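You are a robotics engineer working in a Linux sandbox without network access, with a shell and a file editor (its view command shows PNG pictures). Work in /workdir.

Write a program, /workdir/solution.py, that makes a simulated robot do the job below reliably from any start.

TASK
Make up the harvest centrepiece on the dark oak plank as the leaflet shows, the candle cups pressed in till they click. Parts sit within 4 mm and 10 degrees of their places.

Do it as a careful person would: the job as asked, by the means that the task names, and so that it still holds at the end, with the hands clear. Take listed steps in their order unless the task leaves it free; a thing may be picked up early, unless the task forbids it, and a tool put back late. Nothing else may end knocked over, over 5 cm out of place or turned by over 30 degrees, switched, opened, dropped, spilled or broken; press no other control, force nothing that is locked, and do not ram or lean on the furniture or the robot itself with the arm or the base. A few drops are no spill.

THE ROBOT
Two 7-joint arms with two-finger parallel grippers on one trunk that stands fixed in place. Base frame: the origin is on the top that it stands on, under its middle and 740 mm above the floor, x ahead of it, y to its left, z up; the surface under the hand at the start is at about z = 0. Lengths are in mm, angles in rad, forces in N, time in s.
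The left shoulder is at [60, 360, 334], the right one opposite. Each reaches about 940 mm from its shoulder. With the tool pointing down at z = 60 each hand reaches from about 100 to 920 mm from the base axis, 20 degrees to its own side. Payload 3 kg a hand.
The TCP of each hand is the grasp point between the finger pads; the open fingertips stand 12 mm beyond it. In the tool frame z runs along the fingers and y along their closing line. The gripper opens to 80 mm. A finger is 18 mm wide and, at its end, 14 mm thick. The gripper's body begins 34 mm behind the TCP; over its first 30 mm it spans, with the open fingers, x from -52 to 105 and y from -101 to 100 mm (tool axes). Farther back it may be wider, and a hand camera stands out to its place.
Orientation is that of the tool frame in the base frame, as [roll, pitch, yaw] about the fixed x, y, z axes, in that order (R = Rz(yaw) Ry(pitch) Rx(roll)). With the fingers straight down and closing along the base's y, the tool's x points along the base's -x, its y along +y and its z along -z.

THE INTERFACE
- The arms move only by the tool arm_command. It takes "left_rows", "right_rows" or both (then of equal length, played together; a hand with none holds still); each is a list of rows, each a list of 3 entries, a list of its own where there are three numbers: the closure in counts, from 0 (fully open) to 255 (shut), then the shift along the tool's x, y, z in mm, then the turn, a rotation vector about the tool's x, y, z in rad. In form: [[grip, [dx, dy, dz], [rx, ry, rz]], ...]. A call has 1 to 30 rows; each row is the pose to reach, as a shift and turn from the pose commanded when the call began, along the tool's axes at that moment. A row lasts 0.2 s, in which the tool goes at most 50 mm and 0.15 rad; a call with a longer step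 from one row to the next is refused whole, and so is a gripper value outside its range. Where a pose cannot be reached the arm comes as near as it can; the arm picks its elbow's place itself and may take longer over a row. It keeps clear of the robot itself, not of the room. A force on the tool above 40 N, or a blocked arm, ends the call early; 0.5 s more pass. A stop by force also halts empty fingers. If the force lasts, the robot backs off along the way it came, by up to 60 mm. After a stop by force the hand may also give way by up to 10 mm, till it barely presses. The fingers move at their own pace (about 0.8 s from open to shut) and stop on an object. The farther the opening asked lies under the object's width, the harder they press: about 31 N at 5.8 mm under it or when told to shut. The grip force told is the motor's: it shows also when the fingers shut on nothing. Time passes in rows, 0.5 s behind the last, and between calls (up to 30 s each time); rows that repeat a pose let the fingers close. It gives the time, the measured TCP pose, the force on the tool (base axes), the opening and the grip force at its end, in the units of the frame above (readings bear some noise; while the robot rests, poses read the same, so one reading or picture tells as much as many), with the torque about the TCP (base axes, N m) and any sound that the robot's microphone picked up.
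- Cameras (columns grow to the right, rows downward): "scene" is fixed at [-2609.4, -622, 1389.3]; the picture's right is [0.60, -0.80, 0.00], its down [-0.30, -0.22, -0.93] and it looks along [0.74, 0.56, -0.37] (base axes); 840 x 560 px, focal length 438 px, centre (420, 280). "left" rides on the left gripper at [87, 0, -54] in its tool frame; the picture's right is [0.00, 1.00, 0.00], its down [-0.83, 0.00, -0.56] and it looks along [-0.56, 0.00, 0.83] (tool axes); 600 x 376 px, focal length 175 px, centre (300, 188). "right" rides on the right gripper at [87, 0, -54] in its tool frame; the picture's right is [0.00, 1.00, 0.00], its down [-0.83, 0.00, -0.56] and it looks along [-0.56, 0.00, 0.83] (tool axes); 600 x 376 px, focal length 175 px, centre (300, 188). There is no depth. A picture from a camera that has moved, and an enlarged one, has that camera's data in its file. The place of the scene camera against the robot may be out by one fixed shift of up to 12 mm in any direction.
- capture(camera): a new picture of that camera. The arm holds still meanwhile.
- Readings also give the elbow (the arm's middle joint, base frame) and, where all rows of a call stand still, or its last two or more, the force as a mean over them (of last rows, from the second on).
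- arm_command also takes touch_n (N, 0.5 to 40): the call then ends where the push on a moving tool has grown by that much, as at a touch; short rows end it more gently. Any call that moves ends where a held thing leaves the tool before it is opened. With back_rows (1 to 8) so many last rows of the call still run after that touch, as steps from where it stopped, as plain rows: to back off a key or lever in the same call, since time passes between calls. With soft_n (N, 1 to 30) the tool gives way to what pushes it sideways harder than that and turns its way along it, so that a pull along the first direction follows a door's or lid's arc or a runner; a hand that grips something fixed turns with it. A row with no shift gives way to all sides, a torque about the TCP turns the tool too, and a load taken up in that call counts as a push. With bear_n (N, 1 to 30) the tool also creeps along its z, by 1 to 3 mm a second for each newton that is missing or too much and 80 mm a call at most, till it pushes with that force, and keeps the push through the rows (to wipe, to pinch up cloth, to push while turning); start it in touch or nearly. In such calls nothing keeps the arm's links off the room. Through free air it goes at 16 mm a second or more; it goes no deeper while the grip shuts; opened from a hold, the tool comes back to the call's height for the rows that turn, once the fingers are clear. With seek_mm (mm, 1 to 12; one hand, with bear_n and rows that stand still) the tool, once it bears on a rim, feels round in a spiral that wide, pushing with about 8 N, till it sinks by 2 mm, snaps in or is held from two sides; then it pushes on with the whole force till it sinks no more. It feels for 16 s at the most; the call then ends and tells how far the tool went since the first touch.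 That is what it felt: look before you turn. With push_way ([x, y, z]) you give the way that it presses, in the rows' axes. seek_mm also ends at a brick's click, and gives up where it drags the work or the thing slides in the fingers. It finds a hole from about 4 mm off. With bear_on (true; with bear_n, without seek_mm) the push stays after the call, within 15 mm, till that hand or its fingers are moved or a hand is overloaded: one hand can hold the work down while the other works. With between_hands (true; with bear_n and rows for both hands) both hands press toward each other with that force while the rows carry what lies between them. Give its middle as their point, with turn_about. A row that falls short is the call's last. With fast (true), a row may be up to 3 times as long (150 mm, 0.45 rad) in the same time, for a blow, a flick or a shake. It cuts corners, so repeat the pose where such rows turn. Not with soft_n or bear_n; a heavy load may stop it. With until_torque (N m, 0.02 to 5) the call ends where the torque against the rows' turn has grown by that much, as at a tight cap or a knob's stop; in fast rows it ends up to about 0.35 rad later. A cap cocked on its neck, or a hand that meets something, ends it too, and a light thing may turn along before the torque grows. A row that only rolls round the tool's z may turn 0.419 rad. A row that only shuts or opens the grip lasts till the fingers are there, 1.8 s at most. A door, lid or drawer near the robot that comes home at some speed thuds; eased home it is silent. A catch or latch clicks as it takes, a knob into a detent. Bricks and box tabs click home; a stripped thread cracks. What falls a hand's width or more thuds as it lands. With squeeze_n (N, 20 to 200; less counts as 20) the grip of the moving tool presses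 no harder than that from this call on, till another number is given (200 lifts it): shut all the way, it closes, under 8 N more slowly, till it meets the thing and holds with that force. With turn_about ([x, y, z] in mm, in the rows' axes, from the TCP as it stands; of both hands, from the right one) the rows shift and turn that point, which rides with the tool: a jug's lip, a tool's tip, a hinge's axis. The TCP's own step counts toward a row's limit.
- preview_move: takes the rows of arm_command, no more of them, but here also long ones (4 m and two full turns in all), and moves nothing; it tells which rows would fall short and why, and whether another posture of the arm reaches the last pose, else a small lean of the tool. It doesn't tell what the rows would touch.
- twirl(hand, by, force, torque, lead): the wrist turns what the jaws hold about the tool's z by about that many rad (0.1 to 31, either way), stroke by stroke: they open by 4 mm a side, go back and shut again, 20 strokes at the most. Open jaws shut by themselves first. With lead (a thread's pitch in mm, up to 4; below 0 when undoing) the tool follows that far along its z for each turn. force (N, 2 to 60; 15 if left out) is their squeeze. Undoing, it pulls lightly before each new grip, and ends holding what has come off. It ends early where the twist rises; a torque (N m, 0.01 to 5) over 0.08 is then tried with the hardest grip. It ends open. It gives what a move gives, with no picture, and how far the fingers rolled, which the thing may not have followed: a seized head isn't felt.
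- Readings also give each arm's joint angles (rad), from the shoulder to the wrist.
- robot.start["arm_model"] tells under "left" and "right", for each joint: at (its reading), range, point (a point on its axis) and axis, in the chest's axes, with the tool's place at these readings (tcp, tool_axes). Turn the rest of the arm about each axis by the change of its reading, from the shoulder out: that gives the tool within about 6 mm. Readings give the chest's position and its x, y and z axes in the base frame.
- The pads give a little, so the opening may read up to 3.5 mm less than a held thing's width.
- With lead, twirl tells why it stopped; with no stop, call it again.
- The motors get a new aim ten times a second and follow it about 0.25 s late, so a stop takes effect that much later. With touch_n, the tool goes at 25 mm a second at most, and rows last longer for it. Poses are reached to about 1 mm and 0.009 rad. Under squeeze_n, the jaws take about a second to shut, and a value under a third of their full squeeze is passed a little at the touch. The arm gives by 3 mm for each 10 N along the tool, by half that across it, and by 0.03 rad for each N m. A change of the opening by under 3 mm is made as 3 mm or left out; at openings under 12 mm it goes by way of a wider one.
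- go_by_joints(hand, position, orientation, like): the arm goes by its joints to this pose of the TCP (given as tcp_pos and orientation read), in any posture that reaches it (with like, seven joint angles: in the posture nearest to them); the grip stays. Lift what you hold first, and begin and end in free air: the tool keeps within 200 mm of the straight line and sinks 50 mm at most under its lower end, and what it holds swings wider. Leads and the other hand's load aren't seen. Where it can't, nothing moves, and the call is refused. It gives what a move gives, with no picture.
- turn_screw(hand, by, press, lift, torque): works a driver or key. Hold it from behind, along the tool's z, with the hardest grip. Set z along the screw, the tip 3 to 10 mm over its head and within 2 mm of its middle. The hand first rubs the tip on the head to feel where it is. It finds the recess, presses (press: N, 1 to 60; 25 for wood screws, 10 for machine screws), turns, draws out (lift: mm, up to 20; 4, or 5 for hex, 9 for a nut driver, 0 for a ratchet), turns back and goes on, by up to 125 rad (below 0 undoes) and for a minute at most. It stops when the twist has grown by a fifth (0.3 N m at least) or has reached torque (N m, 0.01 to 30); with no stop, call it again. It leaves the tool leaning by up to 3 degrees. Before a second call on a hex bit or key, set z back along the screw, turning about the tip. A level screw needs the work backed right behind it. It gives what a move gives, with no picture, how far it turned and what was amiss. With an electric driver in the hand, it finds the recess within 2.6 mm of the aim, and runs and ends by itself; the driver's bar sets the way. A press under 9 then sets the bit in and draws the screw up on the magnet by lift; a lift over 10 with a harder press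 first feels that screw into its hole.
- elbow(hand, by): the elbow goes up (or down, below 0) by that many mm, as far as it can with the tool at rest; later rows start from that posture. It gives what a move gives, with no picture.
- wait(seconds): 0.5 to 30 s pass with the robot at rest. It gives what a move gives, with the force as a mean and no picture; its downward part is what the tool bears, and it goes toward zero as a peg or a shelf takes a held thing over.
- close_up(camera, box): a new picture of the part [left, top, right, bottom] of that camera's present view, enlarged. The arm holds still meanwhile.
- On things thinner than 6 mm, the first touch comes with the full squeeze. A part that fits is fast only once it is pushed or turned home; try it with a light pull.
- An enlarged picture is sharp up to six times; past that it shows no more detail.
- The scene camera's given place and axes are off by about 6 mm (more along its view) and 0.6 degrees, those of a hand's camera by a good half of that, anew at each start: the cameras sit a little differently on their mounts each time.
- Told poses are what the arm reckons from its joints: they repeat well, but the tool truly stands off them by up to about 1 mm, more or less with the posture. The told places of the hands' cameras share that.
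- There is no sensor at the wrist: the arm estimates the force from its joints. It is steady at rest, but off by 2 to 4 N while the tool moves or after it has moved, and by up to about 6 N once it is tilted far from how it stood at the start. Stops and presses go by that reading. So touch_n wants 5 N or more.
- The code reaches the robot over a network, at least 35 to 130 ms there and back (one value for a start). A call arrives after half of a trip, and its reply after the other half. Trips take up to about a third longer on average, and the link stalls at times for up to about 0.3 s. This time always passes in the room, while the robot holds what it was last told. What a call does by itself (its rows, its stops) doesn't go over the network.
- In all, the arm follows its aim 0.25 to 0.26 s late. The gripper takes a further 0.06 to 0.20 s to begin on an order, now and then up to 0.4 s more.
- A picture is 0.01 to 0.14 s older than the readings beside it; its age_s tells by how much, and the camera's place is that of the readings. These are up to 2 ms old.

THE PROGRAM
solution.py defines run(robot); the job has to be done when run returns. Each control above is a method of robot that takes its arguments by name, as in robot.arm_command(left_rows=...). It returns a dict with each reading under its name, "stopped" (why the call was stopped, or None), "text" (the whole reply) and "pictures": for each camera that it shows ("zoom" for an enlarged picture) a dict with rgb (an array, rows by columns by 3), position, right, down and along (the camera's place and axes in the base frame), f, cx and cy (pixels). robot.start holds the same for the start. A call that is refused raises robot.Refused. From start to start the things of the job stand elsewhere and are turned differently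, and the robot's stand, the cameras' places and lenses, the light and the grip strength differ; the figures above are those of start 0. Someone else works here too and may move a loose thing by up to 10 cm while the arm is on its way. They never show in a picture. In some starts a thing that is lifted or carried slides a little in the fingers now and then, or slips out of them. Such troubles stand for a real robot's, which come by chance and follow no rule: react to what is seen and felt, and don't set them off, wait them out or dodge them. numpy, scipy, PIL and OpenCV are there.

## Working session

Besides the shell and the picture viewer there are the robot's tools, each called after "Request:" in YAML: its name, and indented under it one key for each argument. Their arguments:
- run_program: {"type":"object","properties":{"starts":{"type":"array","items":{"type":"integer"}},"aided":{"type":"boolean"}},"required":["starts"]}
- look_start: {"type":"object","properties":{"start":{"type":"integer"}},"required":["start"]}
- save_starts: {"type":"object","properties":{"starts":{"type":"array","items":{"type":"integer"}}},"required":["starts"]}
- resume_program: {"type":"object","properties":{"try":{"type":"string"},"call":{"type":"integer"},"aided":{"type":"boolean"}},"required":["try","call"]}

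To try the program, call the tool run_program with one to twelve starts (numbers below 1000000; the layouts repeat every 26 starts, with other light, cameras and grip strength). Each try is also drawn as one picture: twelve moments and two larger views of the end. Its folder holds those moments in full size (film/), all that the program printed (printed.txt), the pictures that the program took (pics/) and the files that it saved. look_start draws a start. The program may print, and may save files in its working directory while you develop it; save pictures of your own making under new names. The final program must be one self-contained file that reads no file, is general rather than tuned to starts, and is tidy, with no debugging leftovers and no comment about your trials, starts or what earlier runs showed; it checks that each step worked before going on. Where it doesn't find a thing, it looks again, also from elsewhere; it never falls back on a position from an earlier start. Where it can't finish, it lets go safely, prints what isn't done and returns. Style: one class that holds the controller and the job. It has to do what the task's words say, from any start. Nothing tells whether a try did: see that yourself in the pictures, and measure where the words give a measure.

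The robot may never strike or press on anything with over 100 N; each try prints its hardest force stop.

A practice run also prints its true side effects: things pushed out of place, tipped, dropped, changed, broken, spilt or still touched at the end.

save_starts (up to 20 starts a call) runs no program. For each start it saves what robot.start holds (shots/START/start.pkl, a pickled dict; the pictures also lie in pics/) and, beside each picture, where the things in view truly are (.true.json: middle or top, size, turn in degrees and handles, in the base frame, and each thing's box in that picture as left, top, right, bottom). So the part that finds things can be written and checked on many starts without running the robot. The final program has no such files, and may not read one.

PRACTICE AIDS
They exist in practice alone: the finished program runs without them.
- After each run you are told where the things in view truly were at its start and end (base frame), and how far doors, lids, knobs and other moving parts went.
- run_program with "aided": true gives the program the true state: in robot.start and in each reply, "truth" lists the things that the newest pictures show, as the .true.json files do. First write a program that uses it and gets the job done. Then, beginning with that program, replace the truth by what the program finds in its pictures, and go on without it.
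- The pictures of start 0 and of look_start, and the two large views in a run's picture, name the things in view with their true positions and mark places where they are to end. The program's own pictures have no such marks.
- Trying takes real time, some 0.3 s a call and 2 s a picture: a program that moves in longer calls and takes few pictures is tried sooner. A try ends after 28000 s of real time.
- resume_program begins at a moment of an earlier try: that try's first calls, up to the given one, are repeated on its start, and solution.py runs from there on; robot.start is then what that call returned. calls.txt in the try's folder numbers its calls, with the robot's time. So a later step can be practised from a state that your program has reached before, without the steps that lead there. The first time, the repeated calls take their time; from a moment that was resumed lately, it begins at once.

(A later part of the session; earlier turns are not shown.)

```bash
cd /workdir && sed -n 1,290p src/60_job.py
```

```text
    # ------------------------------------------------------------ planning

    def seat(self, sort, hole):
        return upright(sort, (*on_board(self.boards["plank"], HOLES[hole])[:2], sort.seat))

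    def roominess(self, points, without):
        """How well the hands can work at points: clear of things, edges, the arms' bases and places tried before."""
        (x, y, _), (right, left, _) = points.T, self.extent
        gaps = [distance_to(body, points) for body in self.obstacles(without)[1:]]
        near_bases = sum(np.maximum(320 - norm((points - shoulder(hand))[:, :2], axis=1), 0) for hand in HANDS)
        tried = sum(np.maximum(120 - norm(points - used, axis=1), 0) for used in self.stopovers)
        room = np.min(gaps + [x - 40, y - right - 40, left - y - 40], 0)
        return np.minimum(room, 120) - near_bases ** 2 / 200 - 2 * tried

    def free_spots(self, near, without=None):
        """Roomy places on the bench, those near a point first."""
        right, left, depth = self.extent
        points = grid(np.arange(150, depth - 160, 15), np.arange(right + 130, left - 130, 15), 20).reshape(-1, 3)
        worth = self.roominess(points, without) - 0.12 * norm(points - near, axis=1)
        worth[clearance(np.insert(points, 3, 45, 1)[:, None], self.obstacles(without)[1:]) < 0] = -np.inf
        for _ in range(5):
            if worth.max() > -np.inf:
                spot = points[worth.argmax()]
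                worth[norm(points - spot, axis=1) < 150] = -np.inf
                yield spot * (1, 1, 0)

    def choose(self, holds, *stages):
        """The best hand and hold, with a move for each stage's tool poses; else None.

        The cheapest poses are checked for the whole arm, and priced anew, till the cheapest are all checked."""
        own = np.array([hold.cost for hold in holds])
        for _ in range(500):
            totals = {hand: own + sum(cheapest(ways, hand, len(holds)) for ways in stages) for hand in HANDS}
            hand = self.holder() or min(HANDS, key=lambda hand: totals[hand].min())
            number = totals[hand].argmin()
            if totals[hand][number] > 40:
                break
            picks = [(ways, np.where(ways.number == number, ways.cost[hand], np.inf).argmin()) for ways in stages]
            unchecked = [(ways, k) for ways, k in picks if (hand, k) not in ways.checked]
            if not unchecked:
                return SimpleNamespace(hand=hand, hold=holds[number], cost=totals[hand][number], direct=True,
                                       moves=[ways.checked[hand, k] for ways, k in picks])
            ways, k = unchecked[-1]
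            move = self.posture_above(hand, ways.p[k], ways.R[k], unit(ways.up[k]), ways.solids)
            twins = ways.twin == ways.twin[k]
            ways.cost[hand][twins] = ways.risk[twins] + (move.cost if move else np.inf)
            ways.cost[hand][k] -= 1
            ways.checked[hand, k] = move and SimpleNamespace(**vars(move), opening=ways.opening[k])
        return None

    def plan_stopover(self, sort, hole, options, stages, part=None, height=0):
        """The best plan to lay a part down so that it can be taken from there to its hole; else None."""
        seat, solids, proper = self.seat(sort, hole), self.obstacles(part), holds(sort, sort.grips[0])
        mounting = tool_poses(proper, seat, solids, True)
        best = None
        for tilt in resting_tilts(sort):
            for tried, spot in enumerate(self.free_spots(seat.tip, part)):
                for rest in resting_poses(sort, spot + height * Z, tilt):
                    plan = self.choose(options, *stages, tool_poses(options, rest, solids, True, *stages))
                    if plan and plan.cost + 6 < cost_of(best):
                        onward = self.choose(proper, tool_poses(proper, rest, solids, False, mounting), mounting)
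                        plan.direct, plan.cost = False, plan.cost + min(cost_of(onward), 20) + 3 + 6 * (tilt > 2)
                        best = min(best, plan, key=cost_of)
                if cost_of(best) < 15 + 4 * tried:
                    return best
                if tried and not best:
                    break
        return best

    def plan_grasp(self, part, hole):
        """The best plan to take a part to its hole, directly or by way of a stopover; else None."""
        sort, solids, seat = part.sort, self.obstacles(part), self.seat(part.sort, hole)
        slender = sort.family in ("posy", "candle") and abs(part.axis[2]) < 0.3
        best = None
        for swivel, grip in itertools.product(SWIVELS if slender else [0], sort.grips):
            if cost_of(best) > 16 and (taken := swivelled(part, np.mean(grip[1]), swivel, solids)):
                options, askew = holds(sort, grip), swivel != 0
                taking = tool_poses(options, taken, solids + askew * part_solids(part), False, wide=askew)
                if self.choose(options, taking):
                    plan = self.choose(options, taking, tool_poses(options, seat, solids, True, taking))
                    dbg("direct", swivel, grip[0], grip[2], show(plan))  #DBG
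                    best = min(best, plan, key=cost_of)
                    if cost_of(best) > 13:
                        plan = self.plan_stopover(sort, hole, options, [taking], part)
                        dbg("stopover", show(plan))  #DBG
                        best = min(best, plan, key=cost_of)
        return best

    def plan_nudge(self, part):
        """A way to push a part that lies too near something into the open; else None."""
        others, balls = self.obstacles(part)[1:], part_balls(part)
        lowest = part_points(part.sort, part.tip, part.axis)[:, 2].min()
        middle = np.append(balls[:, :2].mean(0), max(lowest, 0) + 4)
        edges = [place[2] + k * np.pi / 2 for place in (*self.boards.values(), self.leaflet) for k in range(4)]
        lengths, openings, options = np.arange(0, 241, 20), (0, 0.35 * part.sort.length), []
        for heading in (*np.radians(np.arange(0, 360, 15)), *edges):
            way, side, _ = rot(2, heading).T
            gaps = clearance(carried(balls, np.outer(lengths, way), np.eye(3)), others, 30)
            room = self.roominess(middle + np.outer(lengths, way), part)
            gains = (room - room[0])[np.cumprod((gaps > min(gaps[0], 0) - 3) & (room > room[0] - 12)) > 0]
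            for k, aside, opening in itertools.product(range(len(gains))[2:5:2], range(-16, 17, 8), openings):
                cost = (abs(aside) / 3 + 3 * (not opening) - (gains[k] + gains.max() + lengths[k]) / 8
                        + self.random.uniform(0, 2))
                options += pushes(part_solids(part), others, middle + aside * side, lengths[k] * way, opening, cost)
        return self.easiest(options, others)

    def plan_slide(self, hole):
        """A way to push the plank's end with that hole back, the plank turning a little as it slides; else None."""
        place, end = self.boards["plank"], np.sign(HOLES[hole, 0])
        plank = [board_solid("plank", place)] + [body for part in self.placed.values() for body in part_solids(part)]
        others = [body for body in self.obstacles()[1:] if distance_to(plank[0], body.centre * (1, 1, 0)) > 1]
        back, xs, options = rot(2, place[2]) @ Y, np.linspace(-170, 170, 50), []
        rear = on_board(place, np.outer(xs, X) + (0, 62, 20))
        ways = np.arange(2, max(PLANK_LEEWAY - norm((place - [*self.slid_from, place][0])[:2]), 3), 2)
        for aside in end * np.arange(0, 61, 10):
            swept = rear + np.multiply.outer(np.outer(ways, 1 + xs * aside / PLANK_SPREAD ** 2), back)
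            way = 2 * np.cumprod(clearance(np.insert(swept, 3, 3, 2), others) > 0).sum()
            at_fingers, at_hole = way * (1 + np.array([aside, HOLES[hole, 0]]) * aside / PLANK_SPREAD ** 2)
            if at_hole > 12:
                options += pushes(plank, others, on_board(place, (aside, -60, 14)), min(at_fingers, 42) * back, 0,
                                  -at_hole / 2)
        return self.easiest(options, others + plank)

    def easiest(self, options, solids):
        """The best of these pushes that an arm can make, with that arm's posture above it; else None."""
        best = None
        for push, hand in itertools.product(sorted(options, key=cost_of), HANDS):
            if push.cost + 5 < cost_of(best):
                posture = self.posture_above(hand, push.p, push.R, Z, solids, push.shift, 30 * Z)
                if cost_of(posture) < 10 and push.cost + 2 * posture.cost < cost_of(best):
                    best = SimpleNamespace(**vars(push) | vars(posture) | {"cost": push.cost + 2 * posture.cost})
        return best

    def plan_room(self):
        """A slide of the plank, if the hands have hardly any room at the next hole, as close to an arm's base.

        A slide may topple the posies, so all the holes to come are judged just before these go in."""
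        solids, steps = self.obstacles(*self.loose), self.to_do()
        for sort, hole in steps if len(self.placed) == len(STEPS[0]) else steps[:1]:
            proper, seat = holds(sort, sort.grips[0]), self.seat(sort, hole)
            cramped = cost_of(self.choose(proper, tool_poses(proper, seat, solids, True))) > 6.5
            if cramped: dbg("cramped", hole)  #DBG
            if cramped and (move := self.plan_slide(hole)):
                return move
            solids = solids + part_solids(seat)
        return None

    # ------------------------------------------------------------ handling

    def go(self, posture):
        if not self.travel(posture.hand, posture.q):
            raise Setback(f"the {posture.hand} arm finds no way")

    def holder(self):
        return next((hand for hand in HANDS if self.held[hand]), None)

    def in_hand(self, hand):
        return moved(self.held[hand], *self.pose(hand))

    def pick_up(self, part, hold, grasp):
        hand, sort, up = grasp.hand, part.sort, grasp.up
        self.set_jaws(hand, grasp.opening, squeeze_n=20 if sort.family in ("gourd", "posy") else 30)
        self.go(grasp)
        above = grasp.p + min(grasp.height, 60) * up
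        self.shift(hand, above - self.pose(hand)[0], step=8)
        view = self.picture_of(hand, middle_of(part), 60)
        aside, fit = offset_in(view, part)
        dbg("  check", view.n, aside, fit)  #DBG
        if aside > 8 or fit < 0.1:
            self.failed[hand].append((above, grasp.R))
            raise Setback(f"the {sort.name} is not where it was")
        if self.home_in(hand, above - 5 * up, grasp.R, 0.6) and self.feel_to(hand, grasp.p, 2.5):
            if not self.state["stopped"]:
                self.home_in(hand, grasp.p, grasp.R, 0.8)
            self.close_on(hand, hold)
        dbg("  shut", self.opening(hand), self.state[hand + "_grip_force"], self.pose(hand)[0] - grasp.p, self.force(hand))  #DBG
        if self.squeeze(hand) < 5 or not min(0.72 * hold.width, hold.width - 3.2) < self.opening(hand) < hold.width + 4:
            self.failed[hand].append((above, grasp.R))
            self.set_jaws(hand, grasp.opening + 6, rest=2)
            self.shift(hand, grasp.p + 85 * up - self.pose(hand)[0], step=8)
            raise Setback(f"the fingers didn't get round the {sort.name}")
        self.loose = [other for other in self.loose if other is not part]
        self.placed = {key: other for key, other in self.placed.items() if other is not part}
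        self.held[hand] = hold
        self.shift(hand, 30 * Z, step=5)
        self.shift(hand, 60 * Z, step=12)
        self.check_hold(hand)

    def shove(self, move, force):
        """Push something along the bench with the fingers, no harder than that."""
        hand = move.hand
        dbg("shove", hand, move.p, move.shift)  #DBG
        self.in_doubt = True
        self.set_jaws(hand, move.opening)
        self.go(move)
        if self.feel_to(hand, move.p, 3):
            self.shift(hand, move.shift, step=2.5, touch_n=force)
            dbg("shoved", self.pose(hand)[0] - move.p, self.force(hand))  #DBG
            self.shift(hand, -8 * unit(move.shift))
        self.shift(hand, 90 * Z, step=12)
        self.set_jaws(hand, 80)

    def let_go(self, hand, opening):
        """Open the fingers and draw them clear; gives the part as it was left."""
        part = self.in_hand(hand)
        self.set_jaws(hand, opening, rest=2)
        self.held[hand] = None
        self.shift(hand, -45 * self.pose(hand)[1][:, 2], step=8)
        self.shift(hand, 50 * Z)
        return part

    def lay_down(self, move):
        """Lay the held part on a free place of the bench, from where it can be taken anew."""
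        self.go(move)
        self.set_down(move.hand, move.opening)

    def set_down(self, hand, opening):
        """Lower the held part till it touches, and leave it there."""
        part = self.in_hand(hand)
        height = part_points(part.sort, part.tip, part.axis)[:, 2].min()
        if self.feel_to(hand, self.pose(hand)[0] + (10 - height) * Z, 4):
            self.shift(hand, -11.5 * Z, step=0.6, touch_n=5)
        self.check_hold(hand)
        dbg("laid", self.in_hand(hand).tip, degrees_between(self.in_hand(hand).axis, Z), self.force(hand))  #DBG
        self.loose.append(self.let_go(hand, opening))
        self.stopovers.append(middle_of(self.loose[-1]))

    def lift_clear(self, hand):
        """Take the other arm out of the way, and raise a part that is held low."""
        self.park(OTHER[hand])
        if self.in_hand(hand).tip[2] < self.held[hand].sort.mouth + 35:
            self.shift(hand, 45 * Z, step=12)
        self.check_hold(hand)

    def put_aside(self, hand, hole):
        """Lay down a held part that cannot go into its hole as it is."""
        hold = self.held[hand]
        self.lift_clear(hand)
        for height in (0, 6, 14):
            plan = self.plan_stopover(hold.sort, hole, [hold], [], height=height)
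            if plan:
                self.lay_down(plan.moves[0])
                return
        raise Setback(f"the {hold.sort.name} can be neither mounted nor laid down as it is held")

    def measure_hold(self, hand, marks=()):
        """With the other hand's camera, see how the part sits in the fingers; tell whether that could be done.

        The marks are holes of the plank to be seen along with it, which tie the plank to the same pictures."""
        part = self.in_hand(hand)
        sort = part.sort
        points = np.vstack([part.tip + np.outer((0, 6, 12, 20, min(sort.middle, 50)), part.axis), *marks])
        views = self.look_around(OTHER[hand], points, 35, 2, (42, 30, 54) if sort.family == "candle" else (24, 35, 46))
        self.check_hold(hand)
        if len(views) < 2 or (marks and not self.anchor(views)):
            dbg("NO MEASURE", len(views))  #DBG
            return False
        if sort.family == "candle":
            views.append(self.picture_of(hand, points[:5], 30))
        p, R = self.pose(hand)

        def doubt(tip, axis):
            slide = tip - part.tip + (axis - part.axis) * (part.axis @ (p - part.tip))
            aside = (tip + axis * (axis @ (p - tip)) - p) @ R[:, 1]
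            return (5 * max(abs(aside) - 2, 0) + 10 * max(norm(slide) - 12, 0) + 0.3 * norm(tip - part.tip)
                    + 0.3 * degrees_between(axis, part.axis))

        rough, fine = (matcher(sort, views, middle_of(part), detail, self.alike(part)) for detail in (0.9, 0.25))
        found = max((refine(sort, rough, middle_of(part), turn(R[:, 1] * swing) @ part.axis, spread, 10, doubt)
                     for swing, spread in ((0, 2), (0, 6), (0.4, 4), (-0.4, 4))), key=lambda pose: pose.score)
        found = refine(sort, fine, middle_of(found), found.axis, 0.8, 14, doubt)
        if sort is POSY:
            found = trued(found, views)
        dbg("measured", sort.name, R.T @ (found.tip - part.tip), degrees_between(found.axis, part.axis), "fit", found.fit, "open", self.opening(hand), "sep", round(degrees_between(views[0].p - part.tip, views[1].p - part.tip)), dump("hold", (slim(views), found)))  #DBG
        far_fetched = found.fit < 0.1 and degrees_between(found.axis, part.axis) > 12
        if far_fetched or not all(tip_shows(view, found) for view in views[:2]):
            dbg("NO TIP")  #DBG
            return False
        vars(self.held[hand]).update(vars(seen_from(found, p, R)))
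        return True

    def measure_in_the_open(self, hand):
        """Hold the part up between the arms to measure the hold there, and look at the plank's holes."""
        hold = self.held[hand]
        self.lift_clear(hand)
        for spot in self.free_spots(np.array([330, -60 * SIDE[hand], 0])):
            plan = self.choose([hold], tool_poses([hold], upright(hold.sort, spot + 70 * Z), self.obstacles(), True))
            if plan and self.travel(hand, plan.moves[0].q) and self.measure_hold(hand):
                break
            self.park(OTHER[hand])
```

```bash
cd /workdir && sed -n 291,540p src/60_job.py
```

```text
        holes = on_board(self.boards["plank"], HOLES)[self.free_holes()] + 3 * Z
        for watcher in (OTHER[hand], hand):
            if self.park(OTHER[hand]) and self.anchor(self.look_around(watcher, holes, 20, 1, (60, 75, 45))):
                return
        raise Setback("the plank is not where it was")

    def pose_over(self, hand, hole, height):
        """The nearest tool pose that has the held part upright, its tip so high over the hole's mouth."""
        part, R = self.in_hand(hand), self.pose(hand)[1]
        R = Rotation.align_vectors([Z + self.trim[hole]], [part.axis])[0].as_matrix() @ R
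        tip = (*self.seat(part.sort, hole).tip[:2], part.sort.mouth + height)
        return tip - R @ self.held[hand].tip, R

    def can_right(self, hand, hole):
        """Whether a small turn sets the held part upright, with room for the gripper all the way down."""
        sort = self.held[hand].sort
        p, R = self.pose_over(hand, hole, sort.seat - sort.mouth)
        gap = clearance(carried(PALM, p + np.outer((0, 25, 50), Z), R), self.obstacles()).min()
        return gap > -1 and degrees_between(self.in_hand(hand).axis, Z) < 12

    def bring_over(self, hand, hole):
        """Carry the held part to just above its hole; gives the move, or None if this hold allows none."""
        hold = self.held[hand]
        self.lift_clear(hand)
        for _ in range(4):
            plan = self.choose([hold], tool_poses([hold], self.seat(hold.sort, hole), self.obstacles(), True))
            dbg("over", show(plan), plan and plan.moves[0].q)  #DBG
            if plan and self.travel(hand, plan.moves[0].q):
                lower = self.pose(hand)[0] + Z * (hold.sort.mouth + 22 - self.in_hand(hand).tip[2])
                if not self.feel_to(hand, lower, 4):
                    self.shift(hand, 20 * Z)
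                self.check_hold(hand)
                return plan.moves[0]
        return None

    def bear_down(self, hand, idle):
        """Push the held part down till it is home or bears all it may; tell whether it is well in its hole.

        A cup is pressed till it clicks, and a posy set on the hole's bottom so that it stays upright.
        Candles and gourds sink the last bit by themselves."""
        sort, entry = self.held[hand].sort, self.pose(hand)[0]
        self.shift(hand, np.zeros(3), rest=2)
        for _ in range(30):
            self.check_hold(hand)
            left, push = self.in_hand(hand).tip[2] - sort.seat, self.force(hand) - idle
            dbg("  push", left, push, self.pose(hand)[0][:2] - entry[:2], self.clicked)  #DBG
            limit = 3.5 if sort is not CUP else 6 if left > 13 else 12 if left > 9.5 else 31
            if self.clicked or push[2] > limit or left < {"cup": -7, "posy": 0.3}.get(sort.family, 1.3):
                break
            if left > 8 or sort is not CUP:
                entry = self.pose(hand)[0]
            aside = (0.06 * push + 0.7 * (entry - self.pose(hand)[0])) * (1, 1, 0)
            self.shift(hand, aside - Z * (1.6 if sort is CUP else 1.2), step=0.7, rest=2)
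        self.shift(hand, 0.3 * max(push[2] - 1, 0) * Z, step=3, rest=1)
        return left < 8 if sort is not CUP else self.clicked or (left <= 9.5 and push[2] > 10)

    def push_home(self, hand, hole, aside):
        """Lower the part into its hole; tell whether it went in, or else draw it back.

        A cup that is well in would bring the plank up with it, so it is gripped anew and pressed again instead."""
        hold = self.held[hand]
        sort, (p, R) = hold.sort, self.pose_over(hand, hole, 4)
        aligned = (self.home_in(hand, p + 16 * Z, R, 1.5) and self.feel_to(hand, p + aside + Z, 2)
                   and self.home_in(hand, p + aside, R))
        idle, self.clicked = self.force(hand), False
        dbg("  aligned", self.pose(hand)[0] - p - aside, self.force(hand), aligned)  #DBG
        if aligned:
            self.shift(hand, -Z * (2 + sort.mouth - sort.seat), step=0.8, touch_n=5)
        if not (aligned and self.bear_down(hand, idle)):
            self.shift(hand, Z * (sort.mouth + 22 - self.in_hand(hand).tip[2]), step=3)
            return False
        for _ in range(4):
            if sort is not CUP or self.clicked:
                break
            self.set_jaws(hand, hold.width + 6, rest=2)
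            self.close_on(hand, hold)
            self.bear_down(hand, idle)
        return True

    def mount_part(self, hand, hole):
        """Put the held part into its hole and let go; tell whether this hold allowed it."""
        hold, holes = self.held[hand], on_board(self.boards["plank"], HOLES)
        mark = min(holes[self.free_holes()], key=lambda other: norm(other - holes[hole])) + 3 * Z
        move, misses = self.bring_over(hand, hole), 0
        for _ in range(7):
            if not move:
                break
            tip, axis = hold.tip, hold.axis
            if not self.measure_hold(hand, [mark]):
                self.measure_in_the_open(hand)
                move = self.bring_over(hand, hole)
            elif not self.can_right(hand, hole):
                move = self.bring_over(hand, hole)
            self.park(OTHER[hand])
            if move and norm(hold.tip - tip) < 10 and degrees_between(hold.axis, axis) < 8:
                if self.push_home(hand, hole, rot(2, 2.1 * misses) @ X * 1.3 * (misses > 1)):
                    self.placed[hold.sort.name, hole] = self.seat(hold.sort, hole)
                    self.settings[hole] += 1
                    self.failed, self.stopovers = {hand: [] for hand in HANDS}, []
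                    self.let_go(hand, move.opening)
                    return True
                misses += 1
                if misses % 2 == 0:
                    self.failed[hand].append((move.p + move.height * Z, move.R))
                    move = self.bring_over(hand, hole)
            elif move:
                self.home_in(hand, *self.pose_over(hand, hole, 20), 1.5)
            self.check_hold(hand)
        return False

    # ------------------------------------------------------------ the job

    def check_seat(self, sort, hole):
        """Look whether a mounted part stands at its place; if it doesn't, it is to be found and mounted anew.

        Gives the part as it was seen, or None if no camera got a look."""
        part = self.placed[sort.name, hole]
        points = part.tip + np.outer(np.linspace(sort.mouth - sort.seat + 5, min(sort.length, 110), 4), Z)
        views = self.look_with_either(points, 45, 2, (35, 50), part)
        if len(views) < 2:
            return None
        self.anchor(views)
        seat, others = self.seat(sort, hole), self.alike(self.placed[sort.name, hole])
        match = matcher(sort, views, middle_of(seat), 0.35, others, sort.mouth)
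        found = refine(sort, match, middle_of(seat), Z, 2, 14, lambda tip, axis: 4 * norm(tip - seat.tip))
        if sort is POSY:
            found = trued(found, views, sort.mouth)
        dbg("verify", sort.name, middle_of(found) - middle_of(seat), degrees_between(found.axis, Z), "fit", found.fit, dump("verify", (slim(views), found)))  #DBG
        off = np.abs(middle_of(found) - middle_of(seat)) / (5, 5, 7 if sort is POSY else 4)
        if found.fit < 0.15 or off.max() > 1 or degrees_between(found.axis, Z) > 13:
            del self.placed[sort.name, hole]
            raise Setback(f"the {sort.name} doesn't sit at its place")
        return found

    def draw_if_leaning(self, seen, hole):
        """Take out a posy that has toppled against the rim of its wide hole, so that it is set in anew.

        If that recurs, it is set in with a slight lean the other way."""
        posy, seat = self.placed[POSY.name, hole], self.seat(POSY, hole)
        posy.tip, posy.axis = seen.tip + (POSY.seat - seen.tip[2]) * seen.axis, seen.axis
        aside = norm((posy.tip + POSY.length / 2 * posy.axis - seat.tip)[:2])
        dbg("lean", aside, self.settings[hole])  #DBG
        if aside > 2.8 and self.settings[hole] < MOST_SETTINGS:
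            if self.settings[hole] > 1:
                self.trim[hole] -= 0.016 * unit(posy.axis * (1, 1, 0))
            for hand in HANDS:
                self.park(hand)
            proper, solids = holds(POSY, POSY.grips[0]), self.obstacles(posy)
            taking = tool_poses(proper, posy, solids, False)
            plan = self.choose(proper, taking, tool_poses(proper, seat, solids, True, taking))
            dbg("draw", show(plan))  #DBG
            if cost_of(plan) < 13:
                self.pick_up(posy, plan.hold, plan.moves[0])

    def fetch(self, sort, hole):
        """Pick up a part of that sort, or else make more room for that: at its hole or where it lies."""
        parts = [part for part in self.loose if part.sort is sort]
        if not parts:
            raise Setback(f"no {sort.name} is to be seen")
        part = min(parts, key=lambda part: norm(part.tip - self.seat(sort, hole).tip))
        self.examine(part)
        for hand in HANDS:
            self.park(hand)
        if len(self.slid_from) < 3 and (move := self.plan_room()):
            self.slid_from.append(self.boards["plank"])
            self.shove(move, 32)
        elif plan := self.plan_grasp(part, hole):
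            self.pick_up(part, plan.hold, plan.moves[0])
            if not plan.direct:
                self.lay_down(plan.moves[1])
        elif move := self.plan_nudge(part):
            self.stopovers.append(middle_of(part))
            self.shove(move, 8)
        else:
            raise Setback(f"the fingers cannot get at the {sort.name}")

    def fit_in(self, sort, hole):
        """Bring a part to its place, or at least a step nearer to it."""
        if self.in_doubt:
            self.take_stock()
        if not self.holder():
            self.fetch(sort, hole)
        hand = self.holder()
        if hand and not self.mount_part(hand, hole):
            self.put_aside(hand, hole)
        elif hand and not (sort is CUP and self.clicked):
            seen = self.check_seat(sort, hole)
            if sort is CUP:
                print(f"Not done: the cup in hole {hole + 1} is pressed in but has not clicked.")
            elif seen and sort is POSY:
                self.draw_if_leaning(seen, hole)

    def look_over(self):
        """See that all that was mounted still stands; the cups are held by their clicks."""
        keys = [(sort, hole) for step in STEPS[1:] for sort, hole in step]
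        middles = np.array([middle_of(self.placed[sort.name, hole]) for sort, hole in keys])
        views = self.look_with_either(middles + 130 * Z, 150, 2, (60, 75))
        for sort, hole in keys:
            part = self.placed[sort.name, hole]
            dbg("final", sort.name, agreement(part, showing(views, middle_of(part)), sort.mouth))  #DBG
            if agreement(part, showing(views, middle_of(part)), sort.mouth) < 0.3:
                self.check_seat(sort, hole)

    def to_do(self):
        return [(sort, hole) for step in STEPS for sort, hole in step if (sort.name, hole) not in self.placed]

    def make_up(self):
        """Mount the parts in the leaflet's order, whatever happens on the way, and take the hands clear."""
        for hand in HANDS:
            self.shift(hand, Z * max(400 - self.pose(hand)[0][2], 0), step=40)
        goes = Counter()
        while self.to_do() and max(goes.values(), default=0) < MOST_GOES:
            sort, hole = self.to_do()[0]
            dbg("=====", sort.name, hole, "t", self.state["time"], "cpu", time.process_time())  #DBG
            try:
                self.fit_in(sort, hole)
                if not self.to_do():
                    self.look_over()
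            except (Setback, self.robot.Refused) as trouble:
                print(f"Looking again: {trouble}.")
                dbg("SETBACK", trouble)  #DBG
                self.in_doubt = True
            goes.update((sort.name, hole) for sort, hole in self.to_do()[:1])
        self.wind_up()

    def wind_up(self):
        """Let go of anything still held, take both hands clear and say what isn't done."""
        hand = self.holder()
        for release in (lambda: self.put_aside(hand, self.to_do()[0][1]), lambda: self.set_down(hand, 60)):
            try:
                if self.holder():
                    release()
            except (Setback, self.robot.Refused) as trouble:
                print(f"While letting go: {trouble}.")
        for hand in HANDS:
            self.park(hand)
        if self.to_do():
            print("Not done: " + ", ".join(f"the {sort.name} in hole {hole + 1}" for sort, hole in self.to_do()) + ".")
        dbg("END", self.state["time"], "cpu", time.process_time(), self.boards.get("plank"))  #DBG


def run(robot):
    Centrepiece(robot).make_up()
```

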